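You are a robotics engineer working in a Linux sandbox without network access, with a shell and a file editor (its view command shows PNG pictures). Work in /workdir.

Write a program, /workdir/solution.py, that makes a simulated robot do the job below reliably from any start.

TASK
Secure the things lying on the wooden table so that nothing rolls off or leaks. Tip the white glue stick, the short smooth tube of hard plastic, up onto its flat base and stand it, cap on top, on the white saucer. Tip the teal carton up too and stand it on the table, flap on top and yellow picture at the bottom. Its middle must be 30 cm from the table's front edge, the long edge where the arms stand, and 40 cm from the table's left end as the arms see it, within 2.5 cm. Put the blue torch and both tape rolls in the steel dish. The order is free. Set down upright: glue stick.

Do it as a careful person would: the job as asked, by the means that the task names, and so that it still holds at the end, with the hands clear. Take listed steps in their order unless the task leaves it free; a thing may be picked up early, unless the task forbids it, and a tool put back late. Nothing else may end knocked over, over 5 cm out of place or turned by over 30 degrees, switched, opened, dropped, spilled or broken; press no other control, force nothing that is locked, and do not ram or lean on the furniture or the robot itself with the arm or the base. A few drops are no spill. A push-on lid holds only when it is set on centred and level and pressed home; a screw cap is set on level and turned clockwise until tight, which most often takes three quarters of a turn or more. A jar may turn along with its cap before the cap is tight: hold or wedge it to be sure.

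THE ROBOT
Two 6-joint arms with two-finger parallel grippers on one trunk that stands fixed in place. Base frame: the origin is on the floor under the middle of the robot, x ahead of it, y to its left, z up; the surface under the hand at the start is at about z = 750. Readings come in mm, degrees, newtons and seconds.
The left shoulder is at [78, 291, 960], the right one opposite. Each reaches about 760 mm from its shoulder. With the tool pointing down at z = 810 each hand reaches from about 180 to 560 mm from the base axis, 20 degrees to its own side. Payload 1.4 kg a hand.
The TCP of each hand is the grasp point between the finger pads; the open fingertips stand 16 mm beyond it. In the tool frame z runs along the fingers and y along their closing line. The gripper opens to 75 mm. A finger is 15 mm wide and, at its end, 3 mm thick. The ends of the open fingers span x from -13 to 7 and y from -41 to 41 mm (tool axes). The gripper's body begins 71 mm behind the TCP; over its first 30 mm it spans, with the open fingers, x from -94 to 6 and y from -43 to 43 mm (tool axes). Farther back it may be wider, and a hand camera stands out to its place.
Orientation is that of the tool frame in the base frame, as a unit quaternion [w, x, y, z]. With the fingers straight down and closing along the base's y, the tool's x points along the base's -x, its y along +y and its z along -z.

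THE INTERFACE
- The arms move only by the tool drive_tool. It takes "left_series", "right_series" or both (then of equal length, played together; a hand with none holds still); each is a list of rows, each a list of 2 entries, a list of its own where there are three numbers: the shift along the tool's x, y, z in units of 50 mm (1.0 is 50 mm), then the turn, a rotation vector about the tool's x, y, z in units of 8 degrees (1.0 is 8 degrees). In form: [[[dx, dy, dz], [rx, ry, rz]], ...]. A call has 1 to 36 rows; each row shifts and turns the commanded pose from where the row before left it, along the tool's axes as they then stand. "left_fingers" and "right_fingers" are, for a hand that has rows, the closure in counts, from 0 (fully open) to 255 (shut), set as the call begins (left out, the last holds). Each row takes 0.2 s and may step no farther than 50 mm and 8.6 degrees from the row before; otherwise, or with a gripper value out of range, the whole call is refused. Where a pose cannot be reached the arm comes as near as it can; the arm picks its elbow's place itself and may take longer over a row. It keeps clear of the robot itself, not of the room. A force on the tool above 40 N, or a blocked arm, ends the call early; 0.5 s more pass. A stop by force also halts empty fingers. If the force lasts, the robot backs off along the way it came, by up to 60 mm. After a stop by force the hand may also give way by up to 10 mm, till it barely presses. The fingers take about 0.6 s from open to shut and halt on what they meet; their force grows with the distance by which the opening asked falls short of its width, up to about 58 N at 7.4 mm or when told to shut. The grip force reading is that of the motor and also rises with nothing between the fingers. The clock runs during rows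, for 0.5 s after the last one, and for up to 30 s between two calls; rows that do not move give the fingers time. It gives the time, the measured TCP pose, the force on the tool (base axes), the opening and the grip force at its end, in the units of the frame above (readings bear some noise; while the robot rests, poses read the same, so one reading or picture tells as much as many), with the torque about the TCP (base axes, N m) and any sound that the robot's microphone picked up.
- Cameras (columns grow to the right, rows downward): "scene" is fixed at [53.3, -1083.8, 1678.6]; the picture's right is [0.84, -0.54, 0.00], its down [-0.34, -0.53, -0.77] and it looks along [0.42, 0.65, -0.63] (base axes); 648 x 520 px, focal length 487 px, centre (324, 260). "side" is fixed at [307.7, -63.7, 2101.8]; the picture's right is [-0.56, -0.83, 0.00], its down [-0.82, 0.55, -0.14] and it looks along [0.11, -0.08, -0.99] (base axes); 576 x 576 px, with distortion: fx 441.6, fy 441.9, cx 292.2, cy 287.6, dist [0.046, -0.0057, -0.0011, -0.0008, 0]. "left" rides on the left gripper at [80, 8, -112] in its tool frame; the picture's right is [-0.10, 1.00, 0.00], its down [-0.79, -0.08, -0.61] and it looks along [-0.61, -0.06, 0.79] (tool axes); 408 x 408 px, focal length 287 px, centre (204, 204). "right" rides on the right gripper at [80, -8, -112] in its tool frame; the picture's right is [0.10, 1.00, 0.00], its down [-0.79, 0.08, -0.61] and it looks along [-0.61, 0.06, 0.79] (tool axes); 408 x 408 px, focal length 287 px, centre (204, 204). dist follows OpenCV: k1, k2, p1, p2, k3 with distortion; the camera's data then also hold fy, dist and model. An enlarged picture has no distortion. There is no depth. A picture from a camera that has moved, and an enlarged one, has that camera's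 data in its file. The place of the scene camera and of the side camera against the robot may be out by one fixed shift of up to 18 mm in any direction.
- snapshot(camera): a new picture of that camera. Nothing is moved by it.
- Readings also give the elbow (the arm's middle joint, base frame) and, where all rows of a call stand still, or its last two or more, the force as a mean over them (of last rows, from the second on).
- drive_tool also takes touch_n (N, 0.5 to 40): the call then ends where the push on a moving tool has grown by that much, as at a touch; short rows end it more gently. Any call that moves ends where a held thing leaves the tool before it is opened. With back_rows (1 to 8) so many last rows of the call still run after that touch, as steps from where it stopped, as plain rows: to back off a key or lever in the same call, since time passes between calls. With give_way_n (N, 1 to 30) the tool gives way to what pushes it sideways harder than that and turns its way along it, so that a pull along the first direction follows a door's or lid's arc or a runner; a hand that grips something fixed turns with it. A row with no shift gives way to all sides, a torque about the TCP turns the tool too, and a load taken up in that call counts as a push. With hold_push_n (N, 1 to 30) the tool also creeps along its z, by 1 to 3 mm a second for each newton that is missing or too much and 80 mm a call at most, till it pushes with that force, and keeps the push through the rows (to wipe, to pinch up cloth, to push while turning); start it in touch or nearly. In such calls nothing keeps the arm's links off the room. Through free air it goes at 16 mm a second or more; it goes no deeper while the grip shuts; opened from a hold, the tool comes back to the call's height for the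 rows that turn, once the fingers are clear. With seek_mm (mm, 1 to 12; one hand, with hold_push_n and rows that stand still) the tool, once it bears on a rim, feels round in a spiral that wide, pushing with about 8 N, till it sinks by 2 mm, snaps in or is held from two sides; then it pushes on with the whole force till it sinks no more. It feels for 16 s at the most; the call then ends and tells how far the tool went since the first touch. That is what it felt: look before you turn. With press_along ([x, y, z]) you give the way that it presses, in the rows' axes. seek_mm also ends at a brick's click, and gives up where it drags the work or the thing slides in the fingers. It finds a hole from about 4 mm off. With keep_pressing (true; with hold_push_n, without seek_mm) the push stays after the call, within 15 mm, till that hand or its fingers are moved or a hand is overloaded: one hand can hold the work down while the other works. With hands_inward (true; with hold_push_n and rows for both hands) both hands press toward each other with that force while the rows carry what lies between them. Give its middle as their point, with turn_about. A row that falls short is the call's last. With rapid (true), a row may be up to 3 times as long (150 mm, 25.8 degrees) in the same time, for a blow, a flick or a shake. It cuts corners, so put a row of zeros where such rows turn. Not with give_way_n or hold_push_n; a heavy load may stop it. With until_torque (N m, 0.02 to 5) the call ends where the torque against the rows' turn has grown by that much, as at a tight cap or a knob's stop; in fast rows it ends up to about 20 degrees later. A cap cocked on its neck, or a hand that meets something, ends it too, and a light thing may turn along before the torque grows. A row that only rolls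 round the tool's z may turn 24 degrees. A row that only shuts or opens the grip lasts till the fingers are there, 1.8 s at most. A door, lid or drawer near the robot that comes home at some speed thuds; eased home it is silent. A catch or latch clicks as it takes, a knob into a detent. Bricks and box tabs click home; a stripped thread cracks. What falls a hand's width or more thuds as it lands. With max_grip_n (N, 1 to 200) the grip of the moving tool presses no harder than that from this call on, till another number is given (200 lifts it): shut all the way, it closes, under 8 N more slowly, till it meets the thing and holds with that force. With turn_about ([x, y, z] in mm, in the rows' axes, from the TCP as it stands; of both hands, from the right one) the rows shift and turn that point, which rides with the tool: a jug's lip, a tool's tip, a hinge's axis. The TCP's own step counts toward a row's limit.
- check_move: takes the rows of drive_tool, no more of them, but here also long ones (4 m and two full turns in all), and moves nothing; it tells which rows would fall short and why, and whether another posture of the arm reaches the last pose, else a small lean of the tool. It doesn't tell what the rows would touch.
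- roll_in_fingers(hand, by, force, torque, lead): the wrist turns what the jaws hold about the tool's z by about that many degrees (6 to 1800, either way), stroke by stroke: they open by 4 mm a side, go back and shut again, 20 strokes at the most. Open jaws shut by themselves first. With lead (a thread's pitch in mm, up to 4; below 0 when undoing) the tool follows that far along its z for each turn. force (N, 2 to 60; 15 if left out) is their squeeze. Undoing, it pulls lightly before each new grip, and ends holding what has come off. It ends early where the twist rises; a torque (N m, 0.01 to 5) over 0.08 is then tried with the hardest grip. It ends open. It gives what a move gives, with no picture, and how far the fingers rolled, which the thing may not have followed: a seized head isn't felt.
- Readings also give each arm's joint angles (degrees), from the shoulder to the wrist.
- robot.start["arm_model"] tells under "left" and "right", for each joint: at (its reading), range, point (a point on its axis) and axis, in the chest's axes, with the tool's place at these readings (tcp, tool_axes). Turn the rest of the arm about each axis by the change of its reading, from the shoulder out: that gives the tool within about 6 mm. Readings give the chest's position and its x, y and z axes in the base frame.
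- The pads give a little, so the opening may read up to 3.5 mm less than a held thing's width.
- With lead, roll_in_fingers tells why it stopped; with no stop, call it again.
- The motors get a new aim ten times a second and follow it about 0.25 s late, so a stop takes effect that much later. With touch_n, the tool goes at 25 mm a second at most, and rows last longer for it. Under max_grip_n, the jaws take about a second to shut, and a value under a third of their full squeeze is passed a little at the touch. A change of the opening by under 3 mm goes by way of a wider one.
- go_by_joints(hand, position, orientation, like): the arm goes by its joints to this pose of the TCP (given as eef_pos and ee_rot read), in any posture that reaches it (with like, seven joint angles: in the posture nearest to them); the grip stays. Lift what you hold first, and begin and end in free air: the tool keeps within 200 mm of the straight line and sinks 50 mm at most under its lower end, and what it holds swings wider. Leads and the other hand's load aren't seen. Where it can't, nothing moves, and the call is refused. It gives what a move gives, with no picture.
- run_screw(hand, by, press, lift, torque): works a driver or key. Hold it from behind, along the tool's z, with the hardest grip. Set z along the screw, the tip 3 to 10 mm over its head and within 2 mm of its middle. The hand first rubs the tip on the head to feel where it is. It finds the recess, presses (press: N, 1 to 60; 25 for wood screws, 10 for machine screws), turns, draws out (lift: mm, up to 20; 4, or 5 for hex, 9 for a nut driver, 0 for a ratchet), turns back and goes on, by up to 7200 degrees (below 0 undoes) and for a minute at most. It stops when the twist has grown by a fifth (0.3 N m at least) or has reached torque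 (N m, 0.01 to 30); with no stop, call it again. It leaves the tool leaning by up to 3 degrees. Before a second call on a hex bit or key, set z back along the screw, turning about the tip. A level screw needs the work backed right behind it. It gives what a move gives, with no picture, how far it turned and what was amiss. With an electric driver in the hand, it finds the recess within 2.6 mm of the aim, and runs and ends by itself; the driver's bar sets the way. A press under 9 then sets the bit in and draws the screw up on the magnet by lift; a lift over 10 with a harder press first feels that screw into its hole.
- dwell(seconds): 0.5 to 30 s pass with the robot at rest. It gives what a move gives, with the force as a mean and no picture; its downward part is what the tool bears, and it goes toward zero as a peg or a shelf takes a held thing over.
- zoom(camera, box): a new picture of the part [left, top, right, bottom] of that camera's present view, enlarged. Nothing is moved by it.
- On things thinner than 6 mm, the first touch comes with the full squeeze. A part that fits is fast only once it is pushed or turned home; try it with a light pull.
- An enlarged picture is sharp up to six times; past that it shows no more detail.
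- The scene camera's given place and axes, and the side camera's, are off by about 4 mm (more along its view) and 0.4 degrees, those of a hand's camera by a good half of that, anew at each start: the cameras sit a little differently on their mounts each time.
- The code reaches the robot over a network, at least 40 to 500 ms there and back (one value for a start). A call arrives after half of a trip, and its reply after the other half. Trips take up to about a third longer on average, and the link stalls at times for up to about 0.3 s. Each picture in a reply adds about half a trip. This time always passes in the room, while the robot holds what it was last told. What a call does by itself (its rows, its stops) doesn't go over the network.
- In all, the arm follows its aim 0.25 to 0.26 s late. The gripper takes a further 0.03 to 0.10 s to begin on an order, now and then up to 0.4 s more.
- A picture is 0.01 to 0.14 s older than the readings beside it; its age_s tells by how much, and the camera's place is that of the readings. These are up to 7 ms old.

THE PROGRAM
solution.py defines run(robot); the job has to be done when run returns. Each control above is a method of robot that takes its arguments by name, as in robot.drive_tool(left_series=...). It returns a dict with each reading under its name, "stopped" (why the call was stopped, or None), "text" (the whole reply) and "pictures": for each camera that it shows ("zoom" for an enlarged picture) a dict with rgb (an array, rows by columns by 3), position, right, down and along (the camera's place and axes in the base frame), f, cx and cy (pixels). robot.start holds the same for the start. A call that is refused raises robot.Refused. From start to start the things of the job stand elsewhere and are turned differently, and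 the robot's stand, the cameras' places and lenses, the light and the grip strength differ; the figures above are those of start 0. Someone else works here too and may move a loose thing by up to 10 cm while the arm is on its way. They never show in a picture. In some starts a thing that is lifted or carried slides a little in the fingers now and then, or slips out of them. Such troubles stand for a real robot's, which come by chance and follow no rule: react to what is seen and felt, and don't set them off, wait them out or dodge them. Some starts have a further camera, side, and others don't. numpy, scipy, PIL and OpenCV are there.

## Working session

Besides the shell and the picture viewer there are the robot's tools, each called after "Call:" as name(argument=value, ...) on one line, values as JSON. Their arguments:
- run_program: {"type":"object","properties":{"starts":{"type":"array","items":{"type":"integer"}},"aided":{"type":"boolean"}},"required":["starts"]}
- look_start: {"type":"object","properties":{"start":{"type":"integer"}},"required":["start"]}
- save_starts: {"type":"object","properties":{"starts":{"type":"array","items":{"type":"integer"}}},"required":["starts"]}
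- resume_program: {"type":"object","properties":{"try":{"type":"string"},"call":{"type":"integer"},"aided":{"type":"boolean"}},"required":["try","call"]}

Start 0 reads:
clock: 0.0
left_eef_pos: [291.9, 159.9, 1031.7]
left_ee_rot: [0.0, 0.001, 1.0, -0.005]
left_ft_force: [-1.2, 0.0, 0.5]
left_torque: [-0.01, 0.04, 0.0]
left_width: 75.1
left_grip_force: 0.2
left_joint angles: [26.7, 9.0, 0.0, 83.1, 87.7, 89.5, 26.6]
left_elbow: [115.8, 271.6, 1220.3]
right_eef_pos: [317.1, -100.7, 980.5]
right_ee_rot: [-0.001, -0.002, 1.0, 0.004]
right_ft_force: [-0.6, -1.4, 0.9]
right_torque: [-0.02, 0.01, -0.01]
right_width: 74.9
right_grip_force: 0.0
right_joint angles: [33.3, 19.5, 0.0, 81.5, 78.7, 89.5, 33.1]
right_elbow: [147.1, -243.0, 1211.7]
chest position: [0.1, 0.0, 960.0]
chest axes: [[1.0, 0.0, 0.0], [0.0, 1.0, 0.0], [0.0, 0.0, 1.0]]
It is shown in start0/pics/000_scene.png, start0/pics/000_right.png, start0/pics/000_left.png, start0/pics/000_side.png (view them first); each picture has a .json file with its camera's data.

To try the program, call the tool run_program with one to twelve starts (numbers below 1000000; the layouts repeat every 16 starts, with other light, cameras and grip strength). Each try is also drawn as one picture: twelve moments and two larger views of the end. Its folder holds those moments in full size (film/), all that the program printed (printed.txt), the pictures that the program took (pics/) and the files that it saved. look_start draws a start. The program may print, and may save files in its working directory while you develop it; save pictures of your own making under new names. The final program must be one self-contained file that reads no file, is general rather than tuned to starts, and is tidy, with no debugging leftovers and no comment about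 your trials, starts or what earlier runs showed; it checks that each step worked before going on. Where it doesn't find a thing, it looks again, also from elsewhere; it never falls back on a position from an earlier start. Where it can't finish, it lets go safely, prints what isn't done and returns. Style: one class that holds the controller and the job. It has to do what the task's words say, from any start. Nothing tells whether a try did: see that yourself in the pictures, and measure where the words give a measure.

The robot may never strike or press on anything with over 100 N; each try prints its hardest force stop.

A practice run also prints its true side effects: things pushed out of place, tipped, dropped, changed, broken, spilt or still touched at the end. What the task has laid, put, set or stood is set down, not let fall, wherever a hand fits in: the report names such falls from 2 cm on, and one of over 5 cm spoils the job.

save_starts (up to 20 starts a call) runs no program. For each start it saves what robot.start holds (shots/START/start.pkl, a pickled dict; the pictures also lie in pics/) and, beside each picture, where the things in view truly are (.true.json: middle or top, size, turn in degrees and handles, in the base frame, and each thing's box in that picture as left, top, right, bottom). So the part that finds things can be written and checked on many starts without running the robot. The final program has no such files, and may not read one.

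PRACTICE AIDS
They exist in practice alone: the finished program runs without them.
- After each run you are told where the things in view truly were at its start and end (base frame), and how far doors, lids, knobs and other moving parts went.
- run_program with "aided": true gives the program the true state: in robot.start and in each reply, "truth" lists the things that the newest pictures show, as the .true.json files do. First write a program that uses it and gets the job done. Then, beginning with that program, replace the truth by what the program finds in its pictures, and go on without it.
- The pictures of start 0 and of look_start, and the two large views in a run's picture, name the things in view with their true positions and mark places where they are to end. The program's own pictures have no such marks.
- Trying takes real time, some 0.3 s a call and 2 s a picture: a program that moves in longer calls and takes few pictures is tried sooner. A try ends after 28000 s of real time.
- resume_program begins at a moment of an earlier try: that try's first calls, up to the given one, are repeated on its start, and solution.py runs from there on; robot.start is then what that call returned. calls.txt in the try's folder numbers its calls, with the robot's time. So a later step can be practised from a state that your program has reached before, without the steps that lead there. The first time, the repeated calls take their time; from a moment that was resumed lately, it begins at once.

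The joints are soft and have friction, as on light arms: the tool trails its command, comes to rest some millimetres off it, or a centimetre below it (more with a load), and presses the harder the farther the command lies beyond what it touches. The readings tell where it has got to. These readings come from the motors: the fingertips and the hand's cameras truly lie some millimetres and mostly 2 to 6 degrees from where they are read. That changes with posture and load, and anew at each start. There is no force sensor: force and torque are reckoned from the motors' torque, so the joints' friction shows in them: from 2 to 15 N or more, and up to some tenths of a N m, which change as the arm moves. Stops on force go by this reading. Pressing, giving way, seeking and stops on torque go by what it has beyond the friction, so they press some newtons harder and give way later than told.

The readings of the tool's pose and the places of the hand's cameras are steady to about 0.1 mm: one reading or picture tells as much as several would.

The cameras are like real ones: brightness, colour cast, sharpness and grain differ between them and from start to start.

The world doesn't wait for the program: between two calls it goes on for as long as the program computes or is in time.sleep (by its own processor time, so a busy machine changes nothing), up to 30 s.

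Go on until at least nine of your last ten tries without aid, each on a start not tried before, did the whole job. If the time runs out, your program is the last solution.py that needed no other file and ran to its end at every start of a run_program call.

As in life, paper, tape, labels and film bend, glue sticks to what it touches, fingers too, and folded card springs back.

```bash
cd /workdir && ls -laR . | head -50 && cat start0/pics/*.json && nproc && free -g && python3 -c "import cv2, scipy, numpy, sys; print(cv2.__version__, scipy.__version__, numpy.__version__, sys.version)"; pip list 2>/dev/null
```

```text
.:
total 16
drwxr-xr-x  4 agent agent 4096 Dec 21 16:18 .
drwxr-xr-x 22 root  root  4096 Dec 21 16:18 ..
drwxr-xr-x  2 agent agent 4096 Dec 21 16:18 pics
drwxr-xr-x  3 agent agent 4096 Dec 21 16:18 start0

./pics:
total 8
drwxr-xr-x 2 agent agent 4096 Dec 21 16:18 .
drwxr-xr-x 4 agent agent 4096 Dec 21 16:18 ..

./start0:
total 12
drwxr-xr-x 3 agent agent 4096 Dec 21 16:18 .
drwxr-xr-x 4 agent agent 4096 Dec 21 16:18 ..
drwxr-xr-x 2 agent agent 4096 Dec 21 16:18 pics

./start0/pics:
total 1212
drwxr-xr-x 2 agent agent   4096 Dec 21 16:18 .
drwxr-xr-x 3 agent agent   4096 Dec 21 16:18 ..
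-rw-r--r-- 1 agent agent    198 Jan  1  1970 000_left.json
-rw-r--r-- 1 agent agent 211502 Jan  1  1970 000_left.png
-rw-r--r-- 1 agent agent    197 Jan  1  1970 000_right.json
-rw-r--r-- 1 agent agent 210899 Jan  1  1970 000_right.png
-rw-r--r-- 1 agent agent    196 Jan  1  1970 000_scene.json
-rw-r--r-- 1 agent agent 383524 Jan  1  1970 000_scene.png
-rw-r--r-- 1 agent agent    276 Jan  1  1970 000_side.json
-rw-r--r-- 1 agent agent 401731 Jan  1  1970 000_side.png
{"position": [212.5, 168.6, 1143.0], "right": [0.0985, 0.9951, -0.0098], "down": [0.7871, -0.0718, 0.6125], "along": [0.6089, -0.0681, -0.7904], "f": 287.1, "cx": 204.0, "cy": 204.0, "age_s": 0.113}{"position": [238.0, -109.5, 1091.9], "right": [-0.1013, 0.9948, 0.0096], "down": [0.7884, 0.0744, 0.6107], "along": [0.6068, 0.0694, -0.7918], "f": 287.1, "cx": 204.0, "cy": 204.0, "age_s": 0.111}{"position": [53.3, -1083.8, 1678.6], "right": [0.843, -0.5379, 0.0], "down": [-0.3404, -0.5334, -0.7744], "along": [0.4166, 0.6528, -0.6327], "f": 486.9, "cx": 324.0, "cy": 260.0, "age_s": 0.086}{"position": [307.7, -63.7, 2101.8], "right": [-0.5554, -0.8316, 0.0], "down": [-0.8236, 0.5501, -0.1379], "along": [0.1147, -0.0766, -0.9904], "f": 441.6, "cx": 292.2, "cy": 287.6, "fy": 441.9, "dist": [0.046, -0.0057, -0.0011, -0.0008, 0], "model": "radial", "age_s": 0.103}2
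               total        used        free      shared  buff/cache   available
Mem:               3           0           3           0           0           3
Swap:              0           0           0
4.12.0 1.16.1 2.3.5 3.13.15 (main, Aug  5 2026, 12:25:43) [GCC 15.3.0]
```

View /workdir/start0/pics/000_scene.png

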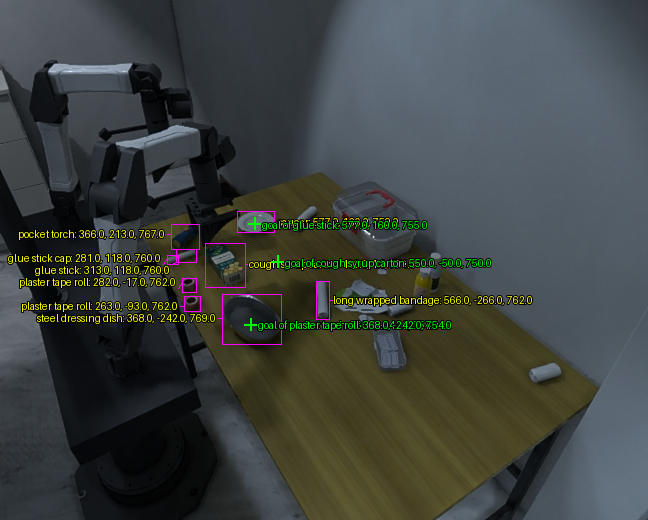

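View /workdir/start0/pics/000_side.png

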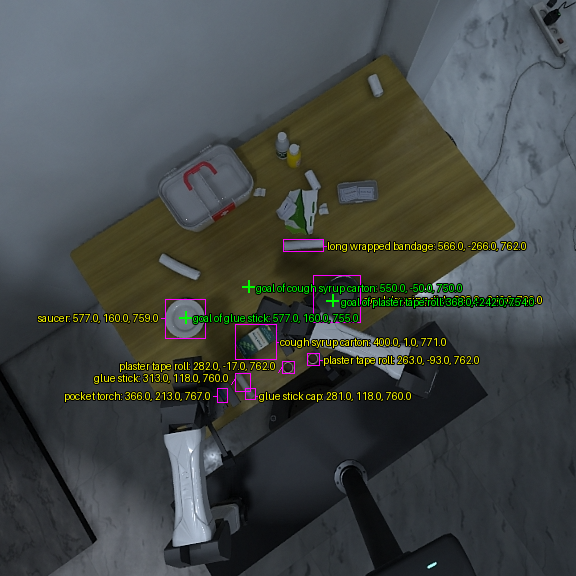

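View /workdir/start0/pics/000_left.png

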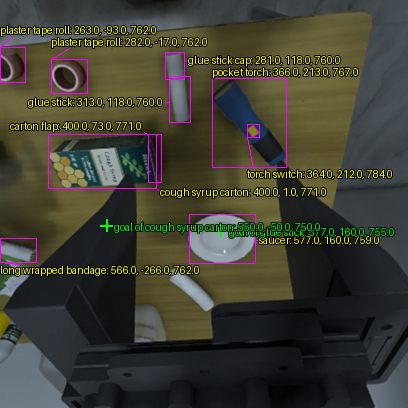

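View /workdir/start0/pics/000_right.png

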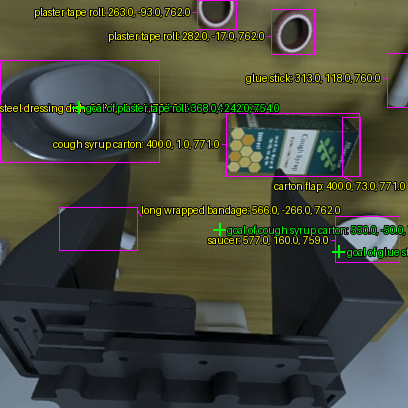

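Call:
save_starts(starts=[0,1,2,3,4,5,6,7,8,9,10,11,12,13,14,15])

```text
shots/0: start.pkl, pics/000_scene.true.json, pics/000_right.true.json, pics/000_left.true.json, pics/000_side.true.json
shots/1: start.pkl, pics/000_scene.true.json, pics/000_right.true.json, pics/000_left.true.json, pics/000_side.true.json
shots/2: start.pkl, pics/000_scene.true.json, pics/000_right.true.json, pics/000_left.true.json, pics/000_side.true.json
shots/3: start.pkl, pics/000_scene.true.json, pics/000_right.true.json, pics/000_left.true.json, pics/000_side.true.json
shots/4: start.pkl, pics/000_scene.true.json, pics/000_right.true.json, pics/000_left.true.json, pics/000_side.true.json
shots/5: start.pkl, pics/000_scene.true.json, pics/000_right.true.json, pics/000_left.true.json, pics/000_side.true.json
shots/6: start.pkl, pics/000_scene.true.json, pics/000_right.true.json, pics/000_left.true.json, pics/000_side.true.json
shots/7: start.pkl, pics/000_scene.true.json, pics/000_right.true.json, pics/000_left.true.json, pics/000_side.true.json
shots/8: start.pkl, pics/000_scene.true.json, pics/000_right.true.json, pics/000_left.true.json, pics/000_side.true.json
shots/9: start.pkl, pics/000_scene.true.json, pics/000_right.true.json, pics/000_left.true.json, pics/000_side.true.json
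shots/10: start.pkl, pics/000_scene.true.json, pics/000_right.true.json, pics/000_left.true.json, pics/000_side.true.json
shots/11: start.pkl, pics/000_scene.true.json, pics/000_right.true.json, pics/000_left.true.json, pics/000_side.true.json
shots/12: start.pkl, pics/000_scene.true.json, pics/000_right.true.json, pics/000_left.true.json, pics/000_side.true.json
shots/13: start.pkl, pics/000_scene.true.json, pics/000_right.true.json, pics/000_left.true.json, pics/000_side.true.json
shots/14: start.pkl, pics/000_scene.true.json, pics/000_right.true.json, pics/000_left.true.json, pics/000_side.true.json
shots/15: start.pkl, pics/000_scene.true.json, pics/000_right.true.json, pics/000_left.true.json, pics/000_side.true.json
```

```bash
cd /workdir && ls shots/0 shots/0/pics && python3 -c "
import pickle, numpy as np, json
d=pickle.load(open('shots/0/start.pkl','rb'))
def show(x,ind=0):
    if isinstance(x,dict):
        for k,v in x.items():
            if isinstance(v,dict):
                print(' '*ind+str(k)+':'); show(v,ind+2)
            elif isinstance(v,np.ndarray) and v.size>20: print(' '*ind+str(k),v.shape,v.dtype)
            else: print(' '*ind+str(k),repr(v))
show(d)
"; cat shots/0/pics/000_scene.true.json; echo; cat shots/0/pics/000_left.true.json
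```

```text
shots/0:
pics
start.pkl

shots/0/pics:
000_left.json
000_left.png
000_left.true.json
000_right.json
000_right.png
000_right.true.json
000_scene.json
000_scene.png
000_scene.true.json
000_side.json
000_side.png
000_side.true.json
stopped None
text 'clock: 0.0\nleft_eef_pos: [291.9, 159.9, 1031.7]\nleft_ee_rot: [0.0, 0.001, 1.0, -0.005]\nleft_ft_force: [-1.2, 0.0, 0.5]\nleft_torque: [-0.01, 0.04, 0.0]\nleft_width: 75.1\nleft_grip_force: 0.2\nleft_joint angles: [26.7, 9.0, 0.0, 83.1, 87.7, 89.5, 26.6]\nleft_elbow: [115.8, 271.6, 1220.3]\nright_eef_pos: [317.1, -100.7, 980.5]\nright_ee_rot: [-0.001, -0.002, 1.0, 0.004]\nright_ft_force: [-0.6, -1.4, 0.9]\nright_torque: [-0.02, 0.01, -0.01]\nright_width: 74.9\nright_grip_force: 0.0\nright_joint angles: [33.3, 19.5, 0.0, 81.5, 78.7, 89.5, 33.1]\nright_elbow: [147.1, -243.0, 1211.7]\nchest position: [0.1, 0.0, 960.0]\nchest axes: [[1.0, 0.0, 0.0], [0.0, 1.0, 0.0], [0.0, 0.0, 1.0]]'
clock 0.0
left_eef_pos [291.9, 159.9, 1031.7]
left_ee_rot [0.0, 0.001, 1.0, -0.005]
left_ft_force [-1.2, 0.0, 0.5]
left_torque [-0.01, 0.04, 0.0]
left_width 75.1
left_grip_force 0.2
left_joint angles [26.7, 9.0, 0.0, 83.1, 87.7, 89.5, 26.6]
left_elbow [115.8, 271.6, 1220.3]
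right_eef_pos [317.1, -100.7, 980.5]
right_ee_rot [-0.001, -0.002, 1.0, 0.004]
right_ft_force [-0.6, -1.4, 0.9]
right_torque [-0.02, 0.01, -0.01]
right_width 74.9
right_grip_force 0.0
right_joint angles [33.3, 19.5, 0.0, 81.5, 78.7, 89.5, 33.1]
right_elbow [147.1, -243.0, 1211.7]
chest position [0.1, 0.0, 960.0]
chest axes [[1.0, 0.0, 0.0], [0.0, 1.0, 0.0], [0.0, 0.0, 1.0]]
pictures:
  scene:
    position array([   53.3, -1083.8,  1678.6])
    right array([ 0.843 , -0.5379,  0.    ])
    down array([-0.3404, -0.5334, -0.7744])
    along array([ 0.4166,  0.6528, -0.6327])
    f 486.9
    cx 324.0
    cy 260.0
    age_s 0.086
    rgb (520, 648, 3) uint8
  right:
    position array([ 238. , -109.5, 1091.9])
    right array([-0.1013,  0.9948,  0.0096])
    down array([0.7884, 0.0744, 0.6107])
    along array([ 0.6068,  0.0694, -0.7918])
    f 287.1
    cx 204.0
    cy 204.0
    age_s 0.111
    rgb (408, 408, 3) uint8
  left:
    position array([ 212.5,  168.6, 1143. ])
    right array([ 0.0985,  0.9951, -0.0098])
    down array([ 0.7871, -0.0718,  0.6125])
    along array([ 0.6089, -0.0681, -0.7904])
    f 287.1
    cx 204.0
    cy 204.0
    age_s 0.113
    rgb (408, 408, 3) uint8
  side:
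    position array([ 307.7,  -63.7, 2101.8])
    right array([-0.5554, -0.8316,  0.    ])
    down array([-0.8236,  0.5501, -0.1379])
    along array([ 0.1147, -0.0766, -0.9904])
    f 441.6
    cx 292.2
    cy 287.6
    fy 441.9
    dist array([ 0.046 , -0.0057, -0.0011, -0.0008,  0.    ])
    model 'radial'
    age_s 0.103
    rgb (576, 576, 3) uint8
arm_model:
  left:
    at [26.66, 9.01, 0.0, 83.06, 87.67, 89.5, 26.6]
    range [[-148.0, 173.0], [-88.0, 118.0], [0.0, 0.0], [2.0, 175.0], [-88.0, 88.0], [2.0, 178.0], [-118.0, 118.0]]
    point [[60.0, 300.0, -40.9], [77.9, 291.0, 0.0], [77.9, 291.0, 0.0], [114.8, 272.5, 260.7], [335.6, 161.6, 311.9], [371.2, 143.8, 238.0], [335.9, 161.1, 202.6]]
    axis [[0.0, 0.0, -1.0], [0.4487, 0.8937, 0.0], [0.0, 0.0, 0.0], [0.4487, 0.8937, 0.0], [0.4487, 0.8937, 0.0], [0.8937, -0.4487, 0.0045], [-0.0001, 0.0098, 1.0]]
    slides [False, False, False, False, False, False, False]
    tcp [291.9, 159.9, 71.6]
    tool_axes [[-1.0, 0.0012, -0.0001], [0.0012, 1.0, -0.0098], [0.0001, -0.0098, -1.0]]
  right:
    at [33.29, 19.53, 0.0, 81.54, 78.73, 89.47, 33.08]
    range [[-148.0, 173.0], [-88.0, 118.0], [0.0, 0.0], [2.0, 175.0], [-88.0, 88.0], [2.0, 178.0], [-118.0, 118.0]]
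    point [[60.0, -300.0, -40.9], [76.7, -289.0, 0.0], [76.7, -289.0, 0.0], [150.5, -240.5, 248.8], [361.1, -102.2, 260.6], [394.3, -80.4, 186.8], [361.2, -101.8, 151.3]]
    axis [[0.0, 0.0, 1.0], [-0.5489, 0.8359, 0.0], [0.0, 0.0, 0.0], [-0.5489, 0.8359, 0.0], [-0.5489, 0.8359, 0.0], [-0.8359, -0.5489, -0.0034], [-0.0022, 0.0096, -1.0]]
    slides [False, False, False, False, False, False, False]
    tcp [317.0, -100.7, 20.4]
    tool_axes [[-1.0, -0.0038, 0.0022], [-0.0038, 0.9999, 0.0096], [-0.0022, 0.0096, -1.0]]
{"time_s": 0.0, "things": [{"name": "glue stick", "centre": [313.0, 118.0, 760.0], "size": [20.0, 20.0, 73.0], "yaw": -90.0, "tilt": 90, "foot_top_z": [749.0, 771.0], "box": [176, 249, 196, 262]}, {"name": "saucer", "top": [577.0, 160.0, 755.0], "size": [57.0, 57.0], "yaw": 32.0}, {"name": "cough syrup carton", "centre": [400.0, 1.0, 771.0], "size": [58.0, 42.0, 142.0], "yaw": 0.0, "tilt": 90, "foot_top_z": [750.0, 792.0], "box": [205, 243, 245, 287]}, {"name": "table top", "top": [715.0, -250.0, 750.0], "size": [1160.0, 430.0], "yaw": -90.0}, {"name": "pocket torch", "centre": [366.0, 213.0, 767.0], "size": [130.0, 36.0, 36.0], "yaw": -145.0, "tilt": 2, "foot_top_z": [746.0, 787.0], "box": [171, 224, 199, 249]}, {"name": "dressing dish", "top": [368.0, -242.0, 754.0], "size": [110.0, 66.0], "yaw": -78.0}, {"name": "plaster tape roll", "centre": [282.0, -17.0, 762.0], "size": [36.0, 36.0, 25.0], "yaw": -157.0, "tilt": 0, "foot_top_z": [750.0, 775.0], "box": [182, 278, 196, 292]}, {"name": "plaster tape roll", "centre": [263.0, -93.0, 762.0], "size": [36.0, 36.0, 25.0], "yaw": 74.0, "tilt": 0, "foot_top_z": [750.0, 775.0], "box": [184, 296, 200, 311]}, {"name": "torch switch", "centre": [364.0, 212.0, 784.0], "moves": "slides", "axis": [-0.82, -0.58, 0.04],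 "now": 0.0, "shut_open": [0.0, 8.0]}, {"name": "steel dressing dish", "centre": [368.0, -242.0, 769.0], "size": [184.0, 109.0, 39.0], "yaw": -78.0, "tilt": 0, "foot_top_z": [750.0, 789.0], "box": [222, 294, 281, 344]}, {"name": "glue stick cap", "centre": [281.0, 118.0, 760.0], "size": [20.0, 20.0, 26.0], "yaw": -90.0, "tilt": 90, "foot_top_z": [749.0, 771.0], "box": [167, 255, 178, 264]}, {"name": "carton flap", "centre": [400.0, 73.0, 771.0], "handles": [[400.0, 73.0, 790.0]], "moves": "turns", "axis": [-1.0, 0.0, 0.0], "pivot": [400.0, 73.0, 750.0], "now": -0.0, "shut_open": [0.0, 88.0]}, {"name": "long wrapped bandage", "centre": [566.0, -266.0, 762.0], "corners": [[607.0, -220.0, 765.0], [585.0, -207.0, 760.0], [526.0, -312.0, 760.0], [548.0, -324.0, 760.0]], "top_z": 775.0, "box": [316, 281, 329, 319]}, {"name": "saucer", "centre": [577.0, 160.0, 759.0], "size": [120.0, 120.0, 18.0], "yaw": 32.0, "tilt": 0, "foot_top_z": [750.0, 768.0], "box": [237, 211, 274, 232]}]}
{"time_s": 0.0, "things": [{"name": "glue stick", "centre": [313.0, 118.0, 760.0], "size": [20.0, 20.0, 73.0], "yaw": -90.0, "tilt": 90, "foot_top_z": [749.0, 771.0], "box": [169, 76, 190, 122]}, {"name": "saucer", "top": [577.0, 160.0, 755.0], "size": [57.0, 57.0], "yaw": 32.0}, {"name": "cough syrup carton", "centre": [400.0, 1.0, 771.0], "size": [58.0, 42.0, 142.0], "yaw": 0.0, "tilt": 90, "foot_top_z": [750.0, 792.0], "box": [48, 134, 156, 188]}, {"name": "table top", "top": [715.0, -250.0, 750.0], "size": [1160.0, 430.0], "yaw": -90.0}, {"name": "pocket torch", "centre": [366.0, 213.0, 767.0], "size": [130.0, 36.0, 36.0], "yaw": -145.0, "tilt": 2, "foot_top_z": [746.0, 787.0], "box": [212, 78, 286, 167]}, {"name": "dressing dish", "top": [368.0, -242.0, 754.0], "size": [110.0, 66.0], "yaw": -78.0},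 {"name": "plaster tape roll", "centre": [282.0, -17.0, 762.0], "size": [36.0, 36.0, 25.0], "yaw": -157.0, "tilt": 0, "foot_top_z": [750.0, 775.0], "box": [51, 59, 87, 93]}, {"name": "plaster tape roll", "centre": [263.0, -93.0, 762.0], "size": [36.0, 36.0, 25.0], "yaw": 74.0, "tilt": 0, "foot_top_z": [750.0, 775.0], "box": [0, 47, 25, 82]}, {"name": "torch switch", "centre": [364.0, 212.0, 784.0], "moves": "slides", "axis": [-0.82, -0.58, 0.04], "now": 0.0, "shut_open": [0.0, 8.0], "box": [247, 124, 259, 137]}, {"name": "steel dressing dish", "centre": [368.0, -242.0, 769.0], "size": [184.0, 109.0, 39.0], "yaw": -78.0, "tilt": 0, "foot_top_z": [750.0, 789.0]}, {"name": "glue stick cap", "centre": [281.0, 118.0, 760.0], "size": [20.0, 20.0, 26.0], "yaw": -90.0, "tilt": 90, "foot_top_z": [749.0, 771.0], "box": [165, 52, 184, 79]}, {"name": "carton flap", "centre": [400.0, 73.0, 771.0], "handles": [[400.0, 73.0, 790.0]], "moves": "turns", "axis": [-1.0, 0.0, 0.0], "pivot": [400.0, 73.0, 750.0], "now": -0.0, "shut_open": [0.0, 88.0], "box": [148, 134, 161, 182]}, {"name": "long wrapped bandage", "centre": [566.0, -266.0, 762.0], "corners": [[607.0, -220.0, 765.0], [585.0, -207.0, 760.0], [526.0, -312.0, 760.0], [548.0, -324.0, 760.0]], "top_z": 775.0, "box": [0, 238, 36, 262]}, {"name": "saucer", "centre": [577.0, 160.0, 759.0], "size": [120.0, 120.0, 18.0], "yaw": 32.0, "tilt": 0, "foot_top_z": [750.0, 768.0], "box": [189, 214, 255, 263]}]}
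```

```bash
cd /workdir && cat > dump.py <<'E'
import pickle, json, glob, sys
for s in map(int,sys.argv[1:]):
    d=pickle.load(open(f'shots/{s}/start.pkl','rb'))
    print('==',s,list(d['pictures']),d['left_eef_pos'],d['right_eef_pos'],d['chest position'],d['chest axes'][0])
    for c in ('scene','side'):
        if c in d['pictures']:
            p=d['pictures'][c]; print('   ',c,p['position'],p['along'],p['f'],p['rgb'].shape,p.get('dist'))
    seen=set()
    for f in sorted(glob.glob(f'shots/{s}/pics/*.true.json')):
        for t in json.load(open(f))['things']:
            k=(t['name'],tuple(t.get('centre',t.get('top'))))
            if k in seen: continue
            seen.add(k)
            if t['name'] in('torch switch','dressing dish','carton flap','glue stick cap') or (t['name']=='saucer' and 'top' in t): 
                if t['name'] in ('carton flap','glue stick cap'): print('      ',t['name'],t['centre'],t.get('size'),t.get('pivot'))
                continue
            print('      ',t['name'],t.get('centre',t.get('top')),t.get('size'),t.get('yaw'),t.get('tilt'))
E
python3 dump.py 0 1 2 3 4 5 6 7 8 9 10 11 12 13 14 15
```

```text
== 0 ['scene', 'right', 'left', 'side'] [291.9, 159.9, 1031.7] [317.1, -100.7, 980.5] [0.1, 0.0, 960.0] [1.0, 0.0, 0.0]
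    scene [   53.3 -1083.8  1678.6] [ 0.4166  0.6528 -0.6327] 486.9 (520, 648, 3) None
    side [ 307.7  -63.7 2101.8] [ 0.1147 -0.0766 -0.9904] 441.6 (576, 576, 3) [ 0.046  -0.0057 -0.0011 -0.0008  0.    ]
       glue stick [313.0, 118.0, 760.0] [20.0, 20.0, 73.0] -90.0 90
       cough syrup carton [400.0, 1.0, 771.0] [58.0, 42.0, 142.0] 0.0 90
       table top [715.0, -250.0, 750.0] [1160.0, 430.0] -90.0 None
       pocket torch [366.0, 213.0, 767.0] [130.0, 36.0, 36.0] -145.0 2
       plaster tape roll [282.0, -17.0, 762.0] [36.0, 36.0, 25.0] -157.0 0
       plaster tape roll [263.0, -93.0, 762.0] [36.0, 36.0, 25.0] 74.0 0
       steel dressing dish [368.0, -242.0, 769.0] [184.0, 109.0, 39.0] -78.0 0
       glue stick cap [281.0, 118.0, 760.0] [20.0, 20.0, 26.0] None
       carton flap [400.0, 73.0, 771.0] None [400.0, 73.0, 750.0]
       long wrapped bandage [566.0, -266.0, 762.0] None None None
       saucer [577.0, 160.0, 759.0] [120.0, 120.0, 18.0] 32.0 0
== 1 ['scene', 'right', 'left', 'side'] [313.9, 111.4, 981.1] [308.6, -129.5, 980.8] [0.1, 0.2, 960.0] [1.0, -0.0002, 0.0]
    scene [  465.8 -1177.1  1684.3] [-0.121   0.7996 -0.5882] 714.3 (520, 648, 3) None
    side [ -24.5 -131.6 2043.5] [ 0.321  -0.0432 -0.9461] 612.8 (576, 576, 3) [ 0.046  -0.0057 -0.0011 -0.0008  0.    ]
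       glue stick [264.0, 118.0, 760.0] [20.0, 20.0, 73.0] -90.0 90
       cough syrup carton [350.0, 1.0, 771.0] [58.0, 42.0, 142.0] 0.0 90
       table top [665.0, -250.0, 750.0] [1160.0, 430.0] -90.0 None
       pocket torch [431.0, 291.0, 767.0] [130.0, 36.0, 36.0] -139.0 2
       plaster tape roll [238.0, -50.0, 762.0] [36.0, 36.0, 25.0] 137.0 0
       plaster tape roll [213.0, -133.0, 762.0] [36.0, 36.0, 25.0] -7.0 0
       carton flap [350.0, 73.0, 771.0] None [350.0, 72.0, 750.0]
       steel dressing dish [371.0, -201.0, 769.0] [184.0, 109.0, 39.0] -51.0 0
       glue stick cap [232.0, 118.0, 760.0] [20.0, 20.0, 26.0] None
       saucer [524.0, 133.0, 759.0] [120.0, 120.0, 18.0] 153.0 0
       long wrapped bandage [516.0, -266.0, 762.0] None None None
       long gauze roll [668.0, 90.0, 763.0] None None None
       torn foil wrapper [612.0, -319.0, 753.0] None None None
== 2 ['scene', 'right', 'left', 'side'] [255.6, 92.7, 1015.1] [335.1, -207.8, 980.4] [-0.0, -0.0, 960.0] [1.0, -0.0002, 0.0]
    scene [  744.8 -1200.2  1662.3] [-0.2561  0.7775 -0.5744] 714.3 (520, 648, 3) None
    side [ 520.4  -70.1 2098.6] [-0.109  -0.1915 -0.9754] 423.8 (576, 576, 3) [ 0.046  -0.0057 -0.0011 -0.0008  0.    ]
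       glue stick [314.0, 68.0, 760.0] [20.0, 20.0, 73.0] -90.0 90
       cough syrup carton [400.0, -49.0, 771.0] [58.0, 42.0, 142.0] 0.0 90
       table top [715.0, -300.0, 750.0] [1160.0, 430.0] -90.0 None
       pocket torch [417.0, 159.0, 767.0] [130.0, 36.0, 36.0] -150.0 2
       plaster tape roll [307.0, -28.0, 762.0] [36.0, 36.0, 25.0] 111.0 0
       plaster tape roll [282.0, -185.0, 762.0] [36.0, 36.0, 25.0] -153.0 0
       glue stick cap [282.0, 68.0, 760.0] [20.0, 20.0, 26.0] None
       steel dressing dish [430.0, -308.0, 769.0] [184.0, 109.0, 39.0] 121.0 0
       carton flap [400.0, 23.0, 771.0] None [400.0, 22.0, 750.0]
       long wrapped bandage [566.0, -316.0, 762.0] None None None
       saucer [581.0, 178.0, 759.0] [120.0, 120.0, 18.0] -3.0 0
       torn foil wrapper [662.0, -369.0, 753.0] None None None
       paper scrap [628.0, -433.0, 754.0] None None None
== 3 ['scene', 'right', 'left', 'side'] [324.1, 227.5, 979.6] [268.4, -44.9, 980.8] [0.1, -0.0, 960.0] [1.0, -0.0002, 0.0]
    scene [ 868.7  615.1 1746.8] [-0.2328 -0.5635 -0.7926] 623.3 (520, 648, 3) None
    side [ 699.5   84.  2084.9] [-0.073  -0.1249 -0.9895] 465.4 (576, 576, 3) [ 0.046  -0.0057 -0.0011 -0.0008  0.    ]
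       glue stick [364.0, 168.0, 760.0] [20.0, 20.0, 73.0] -90.0 90
       cough syrup carton [450.0, 51.0, 771.0] [58.0, 42.0, 142.0] 0.0 90
       table top [765.0, -200.0, 750.0] [1160.0, 430.0] -90.0 None
       pocket torch [486.0, 326.0, 767.0] [130.0, 36.0, 36.0] 107.0 2
       plaster tape roll [391.0, 107.0, 762.0] [36.0, 36.0, 25.0] -89.0 0
       plaster tape roll [321.0, -36.0, 762.0] [36.0, 36.0, 25.0] -115.0 0
       glue stick cap [332.0, 168.0, 760.0] [20.0, 20.0, 26.0] None
       carton flap [450.0, 123.0, 771.0] None [450.0, 122.0, 750.0]
       steel dressing dish [380.0, -200.0, 769.0] [184.0, 109.0, 39.0] -93.0 0
       saucer [587.0, 167.0, 759.0] [120.0, 120.0, 18.0] 11.0 0
       long wrapped bandage [616.0, -216.0, 762.0] None None None
== 4 ['scene', 'right', 'left', 'side'] [313.0, 243.7, 1032.0] [270.3, -30.8, 979.8] [-0.0, 0.1, 959.9] [1.0, -0.0002, 0.0]
    scene [ 810.9  455.  1885.9] [-0.2161 -0.3933 -0.8937] 554.0 (520, 648, 3) None
    side [ 715.9 -865.5 1888.4] [-0.2485  0.5965 -0.7632] 769.6 (576, 576, 3) [ 0.046  -0.0057 -0.0011 -0.0008  0.    ]
       glue stick [314.0, 168.0, 760.0] [20.0, 20.0, 73.0] -90.0 90
       cough syrup carton [400.0, 51.0, 771.0] [58.0, 42.0, 142.0] 0.0 90
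       table top [715.0, -200.0, 750.0] [1160.0, 430.0] -90.0 None
       pocket torch [398.0, 359.0, 767.0] [130.0, 36.0, 36.0] -27.0 2
       plaster tape roll [327.0, 122.0, 762.0] [36.0, 36.0, 25.0] 4.0 0
       plaster tape roll [296.0, -14.0, 762.0] [36.0, 36.0, 25.0] 3.0 0
       steel dressing dish [411.0, -116.0, 769.0] [184.0, 109.0, 39.0] -9.0 0
       carton flap [400.0, 123.0, 771.0] None [400.0, 122.0, 750.0]
       glue stick cap [282.0, 168.0, 760.0] [20.0, 20.0, 26.0] None
       saucer [533.0, 203.0, 759.0] [120.0, 120.0, 18.0] 8.0 0
       long wrapped bandage [566.0, -216.0, 762.0] None None None
== 5 ['scene', 'right', 'left', 'side'] [252.4, 100.9, 1006.8] [258.7, -90.1, 1002.1] [-0.2, -0.1, 960.0] [1.0, -0.0002, 0.0]
    scene [ 508.3  600.2 1749.4] [-0.0932 -0.5601 -0.8232] 596.0 (520, 648, 3) None
    side [ 775.3 -225.5 2078.7] [-0.2561 -0.0824 -0.9631] 466.3 (576, 576, 3) [ 0.046  -0.0057 -0.0011 -0.0008  0.    ]
       glue stick [314.0, 118.0, 760.0] [20.0, 20.0, 73.0] -90.0 90
       cough syrup carton [400.0, 1.0, 771.0] [58.0, 42.0, 142.0] 0.0 90
       table top [715.0, -250.0, 750.0] [1160.0, 430.0] -90.0 None
       pocket torch [366.0, 204.0, 767.0] [130.0, 36.0, 36.0] 0.0 2
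       plaster tape roll [275.0, 43.0, 762.0] [36.0, 36.0, 25.0] 98.0 0
       plaster tape roll [332.0, -63.0, 762.0] [36.0, 36.0, 25.0] 73.0 0
       glue stick cap [282.0, 118.0, 760.0] [20.0, 20.0, 26.0] None
       carton flap [400.0, 73.0, 771.0] None [400.0, 72.0, 750.0]
       steel dressing dish [364.0, -257.0, 769.0] [184.0, 109.0, 39.0] 82.0 0
       saucer [543.0, 140.0, 759.0] [120.0, 120.0, 18.0] -179.0 0
       long wrapped bandage [566.0, -266.0, 762.0] None None None
== 6 ['scene', 'right', 'left', 'side'] [288.3, 167.6, 1019.9] [261.2, -76.2, 1007.6] [-0.1, 0.2, 960.0] [1.0, -0.0002, 0.0]
    scene [ 878.2  492.2 1836.8] [-0.2649 -0.4734 -0.8401] 550.4 (520, 648, 3) None
    side [ 646.8 -622.5 2041.1] [-0.1358  0.2301 -0.9636] 406.3 (576, 576, 3) [ 0.046  -0.0057 -0.0011 -0.0008  0.    ]
       glue stick [364.0, 168.0, 760.0] [20.0, 20.0, 73.0] -90.0 90
       cough syrup carton [450.0, 51.0, 771.0] [58.0, 42.0, 142.0] 0.0 90
       table top [765.0, -200.0, 750.0] [1160.0, 430.0] -90.0 None
       pocket torch [392.0, 330.0, 767.0] [130.0, 36.0, 36.0] 161.0 2
       plaster tape roll [360.0, 42.0, 762.0] [36.0, 36.0, 25.0] -31.0 0
       plaster tape roll [321.0, -116.0, 762.0] [36.0, 36.0, 25.0] -16.0 0
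       glue stick cap [332.0, 168.0, 760.0] [20.0, 20.0, 26.0] None
       carton flap [450.0, 123.0, 771.0] None [450.0, 122.0, 750.0]
       steel dressing dish [439.0, -253.0, 769.0] [184.0, 109.0, 39.0] -165.0 0
       saucer [623.0, 219.0, 759.0] [120.0, 120.0, 18.0] -45.0 0
== 7 ['scene', 'right', 'left', 'side'] [311.7, 118.3, 980.6] [314.0, -114.0, 980.4] [0.0, 0.0, 960.2] [1.0, -0.0002, 0.0]
    scene [  772.1 -1037.9  1801.5] [-0.2371  0.691  -0.6829] 714.3 (520, 648, 3) None
    side [ 786.7 -215.9 2103. ] [-0.1887 -0.0923 -0.9777] 451.2 (576, 576, 3) [ 0.046  -0.0057 -0.0011 -0.0008  0.    ]
       glue stick [414.0, 118.0, 760.0] [20.0, 20.0, 73.0] -90.0 90
       cough syrup carton [500.0, 1.0, 771.0] [58.0, 42.0, 142.0] 0.0 90
       table top [815.0, -250.0, 750.0] [1160.0, 430.0] -90.0 None
       pocket torch [527.0, 241.0, 767.0] [130.0, 36.0, 36.0] 16.0 2
       plaster tape roll [382.0, 35.0, 762.0] [36.0, 36.0, 25.0] 65.0 0
       plaster tape roll [385.0, -69.0, 762.0] [36.0, 36.0, 25.0] 138.0 0
       glue stick cap [382.0, 118.0, 760.0] [20.0, 20.0, 26.0] None
       carton flap [500.0, 73.0, 771.0] None [500.0, 72.0, 750.0]
       steel dressing dish [465.0, -264.0, 769.0] [184.0, 109.0, 39.0] -72.0 0
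       saucer [631.0, 123.0, 759.0] [120.0, 120.0, 18.0] 6.0 0
       long wrapped bandage [666.0, -266.0, 762.0] None None None
== 8 ['scene', 'right', 'left', 'side'] [317.2, 107.9, 980.2] [338.0, -202.4, 980.1] [-0.1, -0.0, 959.9] [1.0, -0.0002, 0.0]
    scene [ -101.1 -1036.7  1668.3] [ 0.5221  0.5792 -0.626 ] 476.4 (520, 648, 3) None
    side [ 816.2 -370.4 2072.9] [-0.2329  0.0707 -0.9699] 481.6 (576, 576, 3) [ 0.046  -0.0057 -0.0011 -0.0008  0.    ]
       glue stick [314.0, 68.0, 760.0] [20.0, 20.0, 73.0] -90.0 90
       cough syrup carton [400.0, -49.0, 771.0] [58.0, 42.0, 142.0] 0.0 90
       table top [715.0, -300.0, 750.0] [1160.0, 430.0] -90.0 None
       pocket torch [454.0, 213.0, 767.0] [130.0, 36.0, 36.0] 123.0 2
       plaster tape roll [321.0, -71.0, 762.0] [36.0, 36.0, 25.0] 63.0 0
       plaster tape roll [271.0, -250.0, 762.0] [36.0, 36.0, 25.0] 155.0 0
       glue stick cap [282.0, 68.0, 760.0] [20.0, 20.0, 26.0] None
       carton flap [400.0, 23.0, 771.0] None [400.0, 22.0, 750.0]
       steel dressing dish [412.0, -321.0, 769.0] [184.0, 109.0, 39.0] 1.0 0
       long wrapped bandage [566.0, -316.0, 762.0] None None None
       saucer [569.0, 51.0, 759.0] [120.0, 120.0, 18.0] -176.0 0
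       torn foil wrapper [662.0, -369.0, 753.0] None None None
       paper scrap [628.0, -433.0, 754.0] None None None
== 9 ['scene', 'right', 'left', 'side'] [297.6, 153.0, 980.5] [261.4, -75.2, 1004.6] [-0.0, -0.0, 960.0] [1.0, -0.0002, 0.0]
    scene [ 685.6 -878.1 1889.8] [-0.0956  0.4364 -0.8946] 448.1 (520, 648, 3) None
    side [ 875.4  -10.1 2050.8] [-0.2491 -0.1857 -0.9505] 447.9 (576, 576, 3) [ 0.046  -0.0057 -0.0011 -0.0008  0.    ]
       glue stick [364.0, 168.0, 760.0] [20.0, 20.0, 73.0] -90.0 90
       cough syrup carton [450.0, 51.0, 771.0] [58.0, 42.0, 142.0] 0.0 90
       table top [765.0, -200.0, 750.0] [1160.0, 430.0] -90.0 None
       pocket torch [422.0, 305.0, 767.0] [130.0, 36.0, 36.0] -106.0 2
       plaster tape roll [349.0, 20.0, 762.0] [36.0, 36.0, 25.0] 32.0 0
       plaster tape roll [357.0, 90.0, 762.0] [36.0, 36.0, 25.0] -140.0 0
       glue stick cap [332.0, 168.0, 760.0] [20.0, 20.0, 26.0] None
       carton flap [450.0, 123.0, 771.0] None [450.0, 122.0, 750.0]
       saucer [575.0, 172.0, 759.0] [120.0, 120.0, 18.0] -87.0 0
       steel dressing dish [492.0, -276.0, 769.0] [184.0, 109.0, 39.0] -79.0 0
== 10 ['scene', 'right', 'left', 'side'] [310.9, 118.5, 980.8] [313.1, -120.2, 980.7] [-0.1, -0.1, 960.0] [1.0, -0.0002, 0.0]
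    scene [  98.2  623.5 2164.4] [ 0.1288 -0.5087 -0.8512] 691.6 (520, 648, 3) None
    side [ 140.8   -3.  2067.3] [ 0.2204 -0.0931 -0.971 ] 518.4 (576, 576, 3) [ 0.046  -0.0057 -0.0011 -0.0008  0.    ]
       glue stick [264.0, 118.0, 760.0] [20.0, 20.0, 73.0] -90.0 90
       cough syrup carton [350.0, 1.0, 771.0] [58.0, 42.0, 142.0] 0.0 90
       table top [665.0, -250.0, 750.0] [1160.0, 430.0] -90.0 None
       pocket torch [259.0, 241.0, 767.0] [130.0, 36.0, 36.0] -178.0 2
       plaster tape roll [217.0, 54.0, 762.0] [36.0, 36.0, 25.0] -91.0 0
       plaster tape roll [214.0, -244.0, 762.0] [36.0, 36.0, 25.0] -109.0 0
       carton flap [350.0, 73.0, 771.0] None [350.0, 72.0, 750.0]
       glue stick cap [232.0, 118.0, 760.0] [20.0, 20.0, 26.0] None
       steel dressing dish [360.0, -321.0, 769.0] [184.0, 109.0, 39.0] -36.0 0
       saucer [500.0, 227.0, 759.0] [120.0, 120.0, 18.0] 46.0 0
       long wrapped bandage [516.0, -266.0, 762.0] None None None
       red latch [710.0, -113.0, 848.0] None None None
       long gauze roll [668.0, 90.0, 763.0] None None None
== 11 ['scene', 'right', 'left', 'side'] [313.3, 240.9, 1007.3] [263.7, -71.9, 980.2] [-0.1, 0.1, 960.0] [1.0, 0.0, 0.0]
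    scene [ 800.6  769.  1559.5] [-0.253  -0.6981 -0.6698] 594.4 (520, 648, 3) None
    side [ 756.4 -436.8 2072.3] [-0.0767  0.2213 -0.9722] 382.4 (576, 576, 3) [ 0.046  -0.0057 -0.0011 -0.0008  0.    ]
       glue stick [363.0, 168.0, 760.0] [20.0, 20.0, 73.0] -90.0 90
       cough syrup carton [450.0, 51.0, 771.0] [58.0, 42.0, 142.0] 0.0 90
       table top [765.0, -200.0, 750.0] [1160.0, 430.0] -90.0 None
       pocket torch [434.0, 290.0, 767.0] [130.0, 36.0, 36.0] 22.0 2
       plaster tape roll [385.0, 80.0, 762.0] [36.0, 36.0, 25.0] 155.0 0
       plaster tape roll [349.0, -44.0, 762.0] [36.0, 36.0, 25.0] -117.0 0
       glue stick cap [331.0, 168.0, 760.0] [20.0, 20.0, 26.0] None
       carton flap [450.0, 123.0, 771.0] None [450.0, 123.0, 750.0]
       steel dressing dish [435.0, -192.0, 769.0] [184.0, 109.0, 39.0] -128.0 0
       saucer [632.0, 248.0, 759.0] [120.0, 120.0, 18.0] 13.0 0
       long wrapped bandage [616.0, -216.0, 762.0] None None None
== 12 ['scene', 'right', 'left', 'side'] [288.2, 168.1, 1007.8] [304.3, -133.5, 979.8] [-0.1, 0.1, 960.0] [1.0, -0.0002, 0.0]
    scene [ 878.2  542.1 1718.5] [-0.2644 -0.5706 -0.7775] 610.5 (520, 648, 3) None
    side [ 635.9 -170.5 2101.1] [-0.1117 -0.0873 -0.9899] 434.2 (576, 576, 3) [ 0.046  -0.0057 -0.0011 -0.0008  0.    ]
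       glue stick [314.0, 118.0, 760.0] [20.0, 20.0, 73.0] -90.0 90
       cough syrup carton [400.0, 1.0, 771.0] [58.0, 42.0, 142.0] 0.0 90
       table top [715.0, -250.0, 750.0] [1160.0, 430.0] -90.0 None
       pocket torch [358.0, 212.0, 767.0] [130.0, 36.0, 36.0] 14.0 2
       plaster tape roll [270.0, 34.0, 762.0] [36.0, 36.0, 25.0] 62.0 0
       plaster tape roll [334.0, -8.0, 762.0] [36.0, 36.0, 25.0] -9.0 0
       glue stick cap [282.0, 118.0, 760.0] [20.0, 20.0, 26.0] None
       steel dressing dish [384.0, -256.0, 769.0] [184.0, 109.0, 39.0] 172.0 0
       carton flap [400.0, 73.0, 771.0] None [400.0, 72.0, 750.0]
       long wrapped bandage [566.0, -266.0, 762.0] None None None
       saucer [554.0, 108.0, 759.0] [120.0, 120.0, 18.0] 90.0 0
== 13 ['scene', 'right', 'left', 'side'] [310.7, 243.1, 979.5] [266.5, -62.3, 980.6] [0.1, -0.1, 959.9] [1.0, 0.0, 0.0]
    scene [  691.3 -1087.   1683.1] [-0.2393  0.761  -0.603 ] 714.3 (520, 648, 3) None
    side [ 825.7  112.9 2020.8] [-0.2339 -0.2465 -0.9405] 447.5 (576, 576, 3) [ 0.046  -0.0057 -0.0011 -0.0008  0.    ]
       glue stick [313.0, 168.0, 760.0] [20.0, 20.0, 73.0] -90.0 90
       cough syrup carton [400.0, 51.0, 771.0] [58.0, 42.0, 142.0] 0.0 90
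       table top [715.0, -200.0, 750.0] [1160.0, 430.0] -90.0 None
       pocket torch [353.0, 349.0, 767.0] [130.0, 36.0, 36.0] -1.0 2
       plaster tape roll [315.0, 94.0, 762.0] [36.0, 36.0, 25.0] 47.0 0
       plaster tape roll [324.0, -11.0, 762.0] [36.0, 36.0, 25.0] 4.0 0
       glue stick cap [281.0, 168.0, 760.0] [20.0, 20.0, 26.0] None
       carton flap [400.0, 123.0, 771.0] None [400.0, 123.0, 750.0]
       steel dressing dish [404.0, -229.0, 769.0] [184.0, 109.0, 39.0] 107.0 0
       saucer [513.0, 188.0, 759.0] [120.0, 120.0, 18.0] 84.0 0
       long wrapped bandage [566.0, -216.0, 762.0] None None None
== 14 ['scene', 'right', 'left', 'side'] [302.0, 139.9, 980.5] [264.9, -68.3, 980.2] [-0.1, -0.1, 959.9] [1.0, -0.0002, 0.0]
    scene [ 695.2 -988.3 1796.4] [-0.2316  0.6924 -0.6834] 714.3 (520, 648, 3) None
    side [ 719.1 -177.7 2099.1] [-0.2128 -0.0692 -0.9747] 448.2 (576, 576, 3) [ 0.046  -0.0057 -0.0011 -0.0008  0.    ]
       glue stick [364.0, 168.0, 760.0] [20.0, 20.0, 73.0] -90.0 90
       cough syrup carton [450.0, 51.0, 771.0] [58.0, 42.0, 142.0] 0.0 90
       table top [765.0, -200.0, 750.0] [1160.0, 430.0] -90.0 None
       pocket torch [352.0, 333.0, 767.0] [130.0, 36.0, 36.0] -22.0 2
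       plaster tape roll [347.0, 7.0, 762.0] [36.0, 36.0, 25.0] -75.0 0
       plaster tape roll [396.0, -65.0, 762.0] [36.0, 36.0, 25.0] -105.0 0
       glue stick cap [332.0, 168.0, 760.0] [20.0, 20.0, 26.0] None
       carton flap [450.0, 123.0, 771.0] None [450.0, 122.0, 750.0]
       steel dressing dish [386.0, -216.0, 769.0] [184.0, 109.0, 39.0] 132.0 0
       saucer [621.0, 171.0, 759.0] [120.0, 120.0, 18.0] -12.0 0
       long wrapped bandage [616.0, -216.0, 762.0] None None None
== 15 ['scene', 'right', 'left', 'side'] [280.2, 178.9, 1030.7] [264.4, -70.1, 980.1] [0.1, -0.1, 959.9] [1.0, -0.0002, 0.0]
    scene [ 794.2  835.5 1501.9] [-0.2837 -0.7491 -0.5987] 608.5 (520, 648, 3) None
    side [ 782.7   79.2 2071.4] [-0.197  -0.2139 -0.9568] 447.0 (576, 576, 3) [ 0.046  -0.0057 -0.0011 -0.0008  0.    ]
       glue stick [314.0, 168.0, 760.0] [20.0, 20.0, 73.0] -90.0 90
       cough syrup carton [400.0, 51.0, 771.0] [58.0, 42.0, 142.0] 0.0 90
       table top [715.0, -200.0, 750.0] [1160.0, 430.0] -90.0 None
       pocket torch [475.0, 353.0, 767.0] [130.0, 36.0, 36.0] 111.0 2
       plaster tape roll [303.0, 5.0, 762.0] [36.0, 36.0, 25.0] -102.0 0
       plaster tape roll [275.0, -109.0, 762.0] [36.0, 36.0, 25.0] 90.0 0
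       glue stick cap [282.0, 168.0, 760.0] [20.0, 20.0, 26.0] None
       carton flap [400.0, 123.0, 771.0] None [400.0, 122.0, 750.0]
       steel dressing dish [411.0, -223.0, 769.0] [184.0, 109.0, 39.0] 165.0 0
       saucer [552.0, 175.0, 759.0] [120.0, 120.0, 18.0] 180.0 0
       long wrapped bandage [566.0, -216.0, 762.0] None None None
```

```bash
cd /workdir && cat > mont.py <<'E'
import pickle, numpy as np, cv2, sys
def mont(ims,cols,size):
    ims=[cv2.resize(i,size,interpolation=cv2.INTER_AREA) for i in ims]
    while len(ims)%cols: ims.append(np.zeros_like(ims[0]))
    return np.vstack([np.hstack(ims[i:i+cols]) for i in range(0,len(ims),cols)])
if __name__=='__main__':
  for cam in ('scene','side','left','right'):
    for h in (0,1):
        ims=[]
        for s in range(8*h,8*h+8):
            d=pickle.load(open(f'shots/{s}/start.pkl','rb'))
            if cam in d['pictures']:
                im=d['pictures'][cam]['rgb'][:,:,::-1].copy()
                cv2.putText(im,str(s),(5,25),0,0.9,(0,255,255),2); ims.append(im)
        sz={'scene':(648,520),'side':(576,576)}.get(cam,(408,408))
        cv2.imwrite(f'pics/m_{cam}{h}.png',mont(ims,3 if cam in('scene','side') else 4,sz))
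E
python3 mont.py
```

```text
(no output)
```

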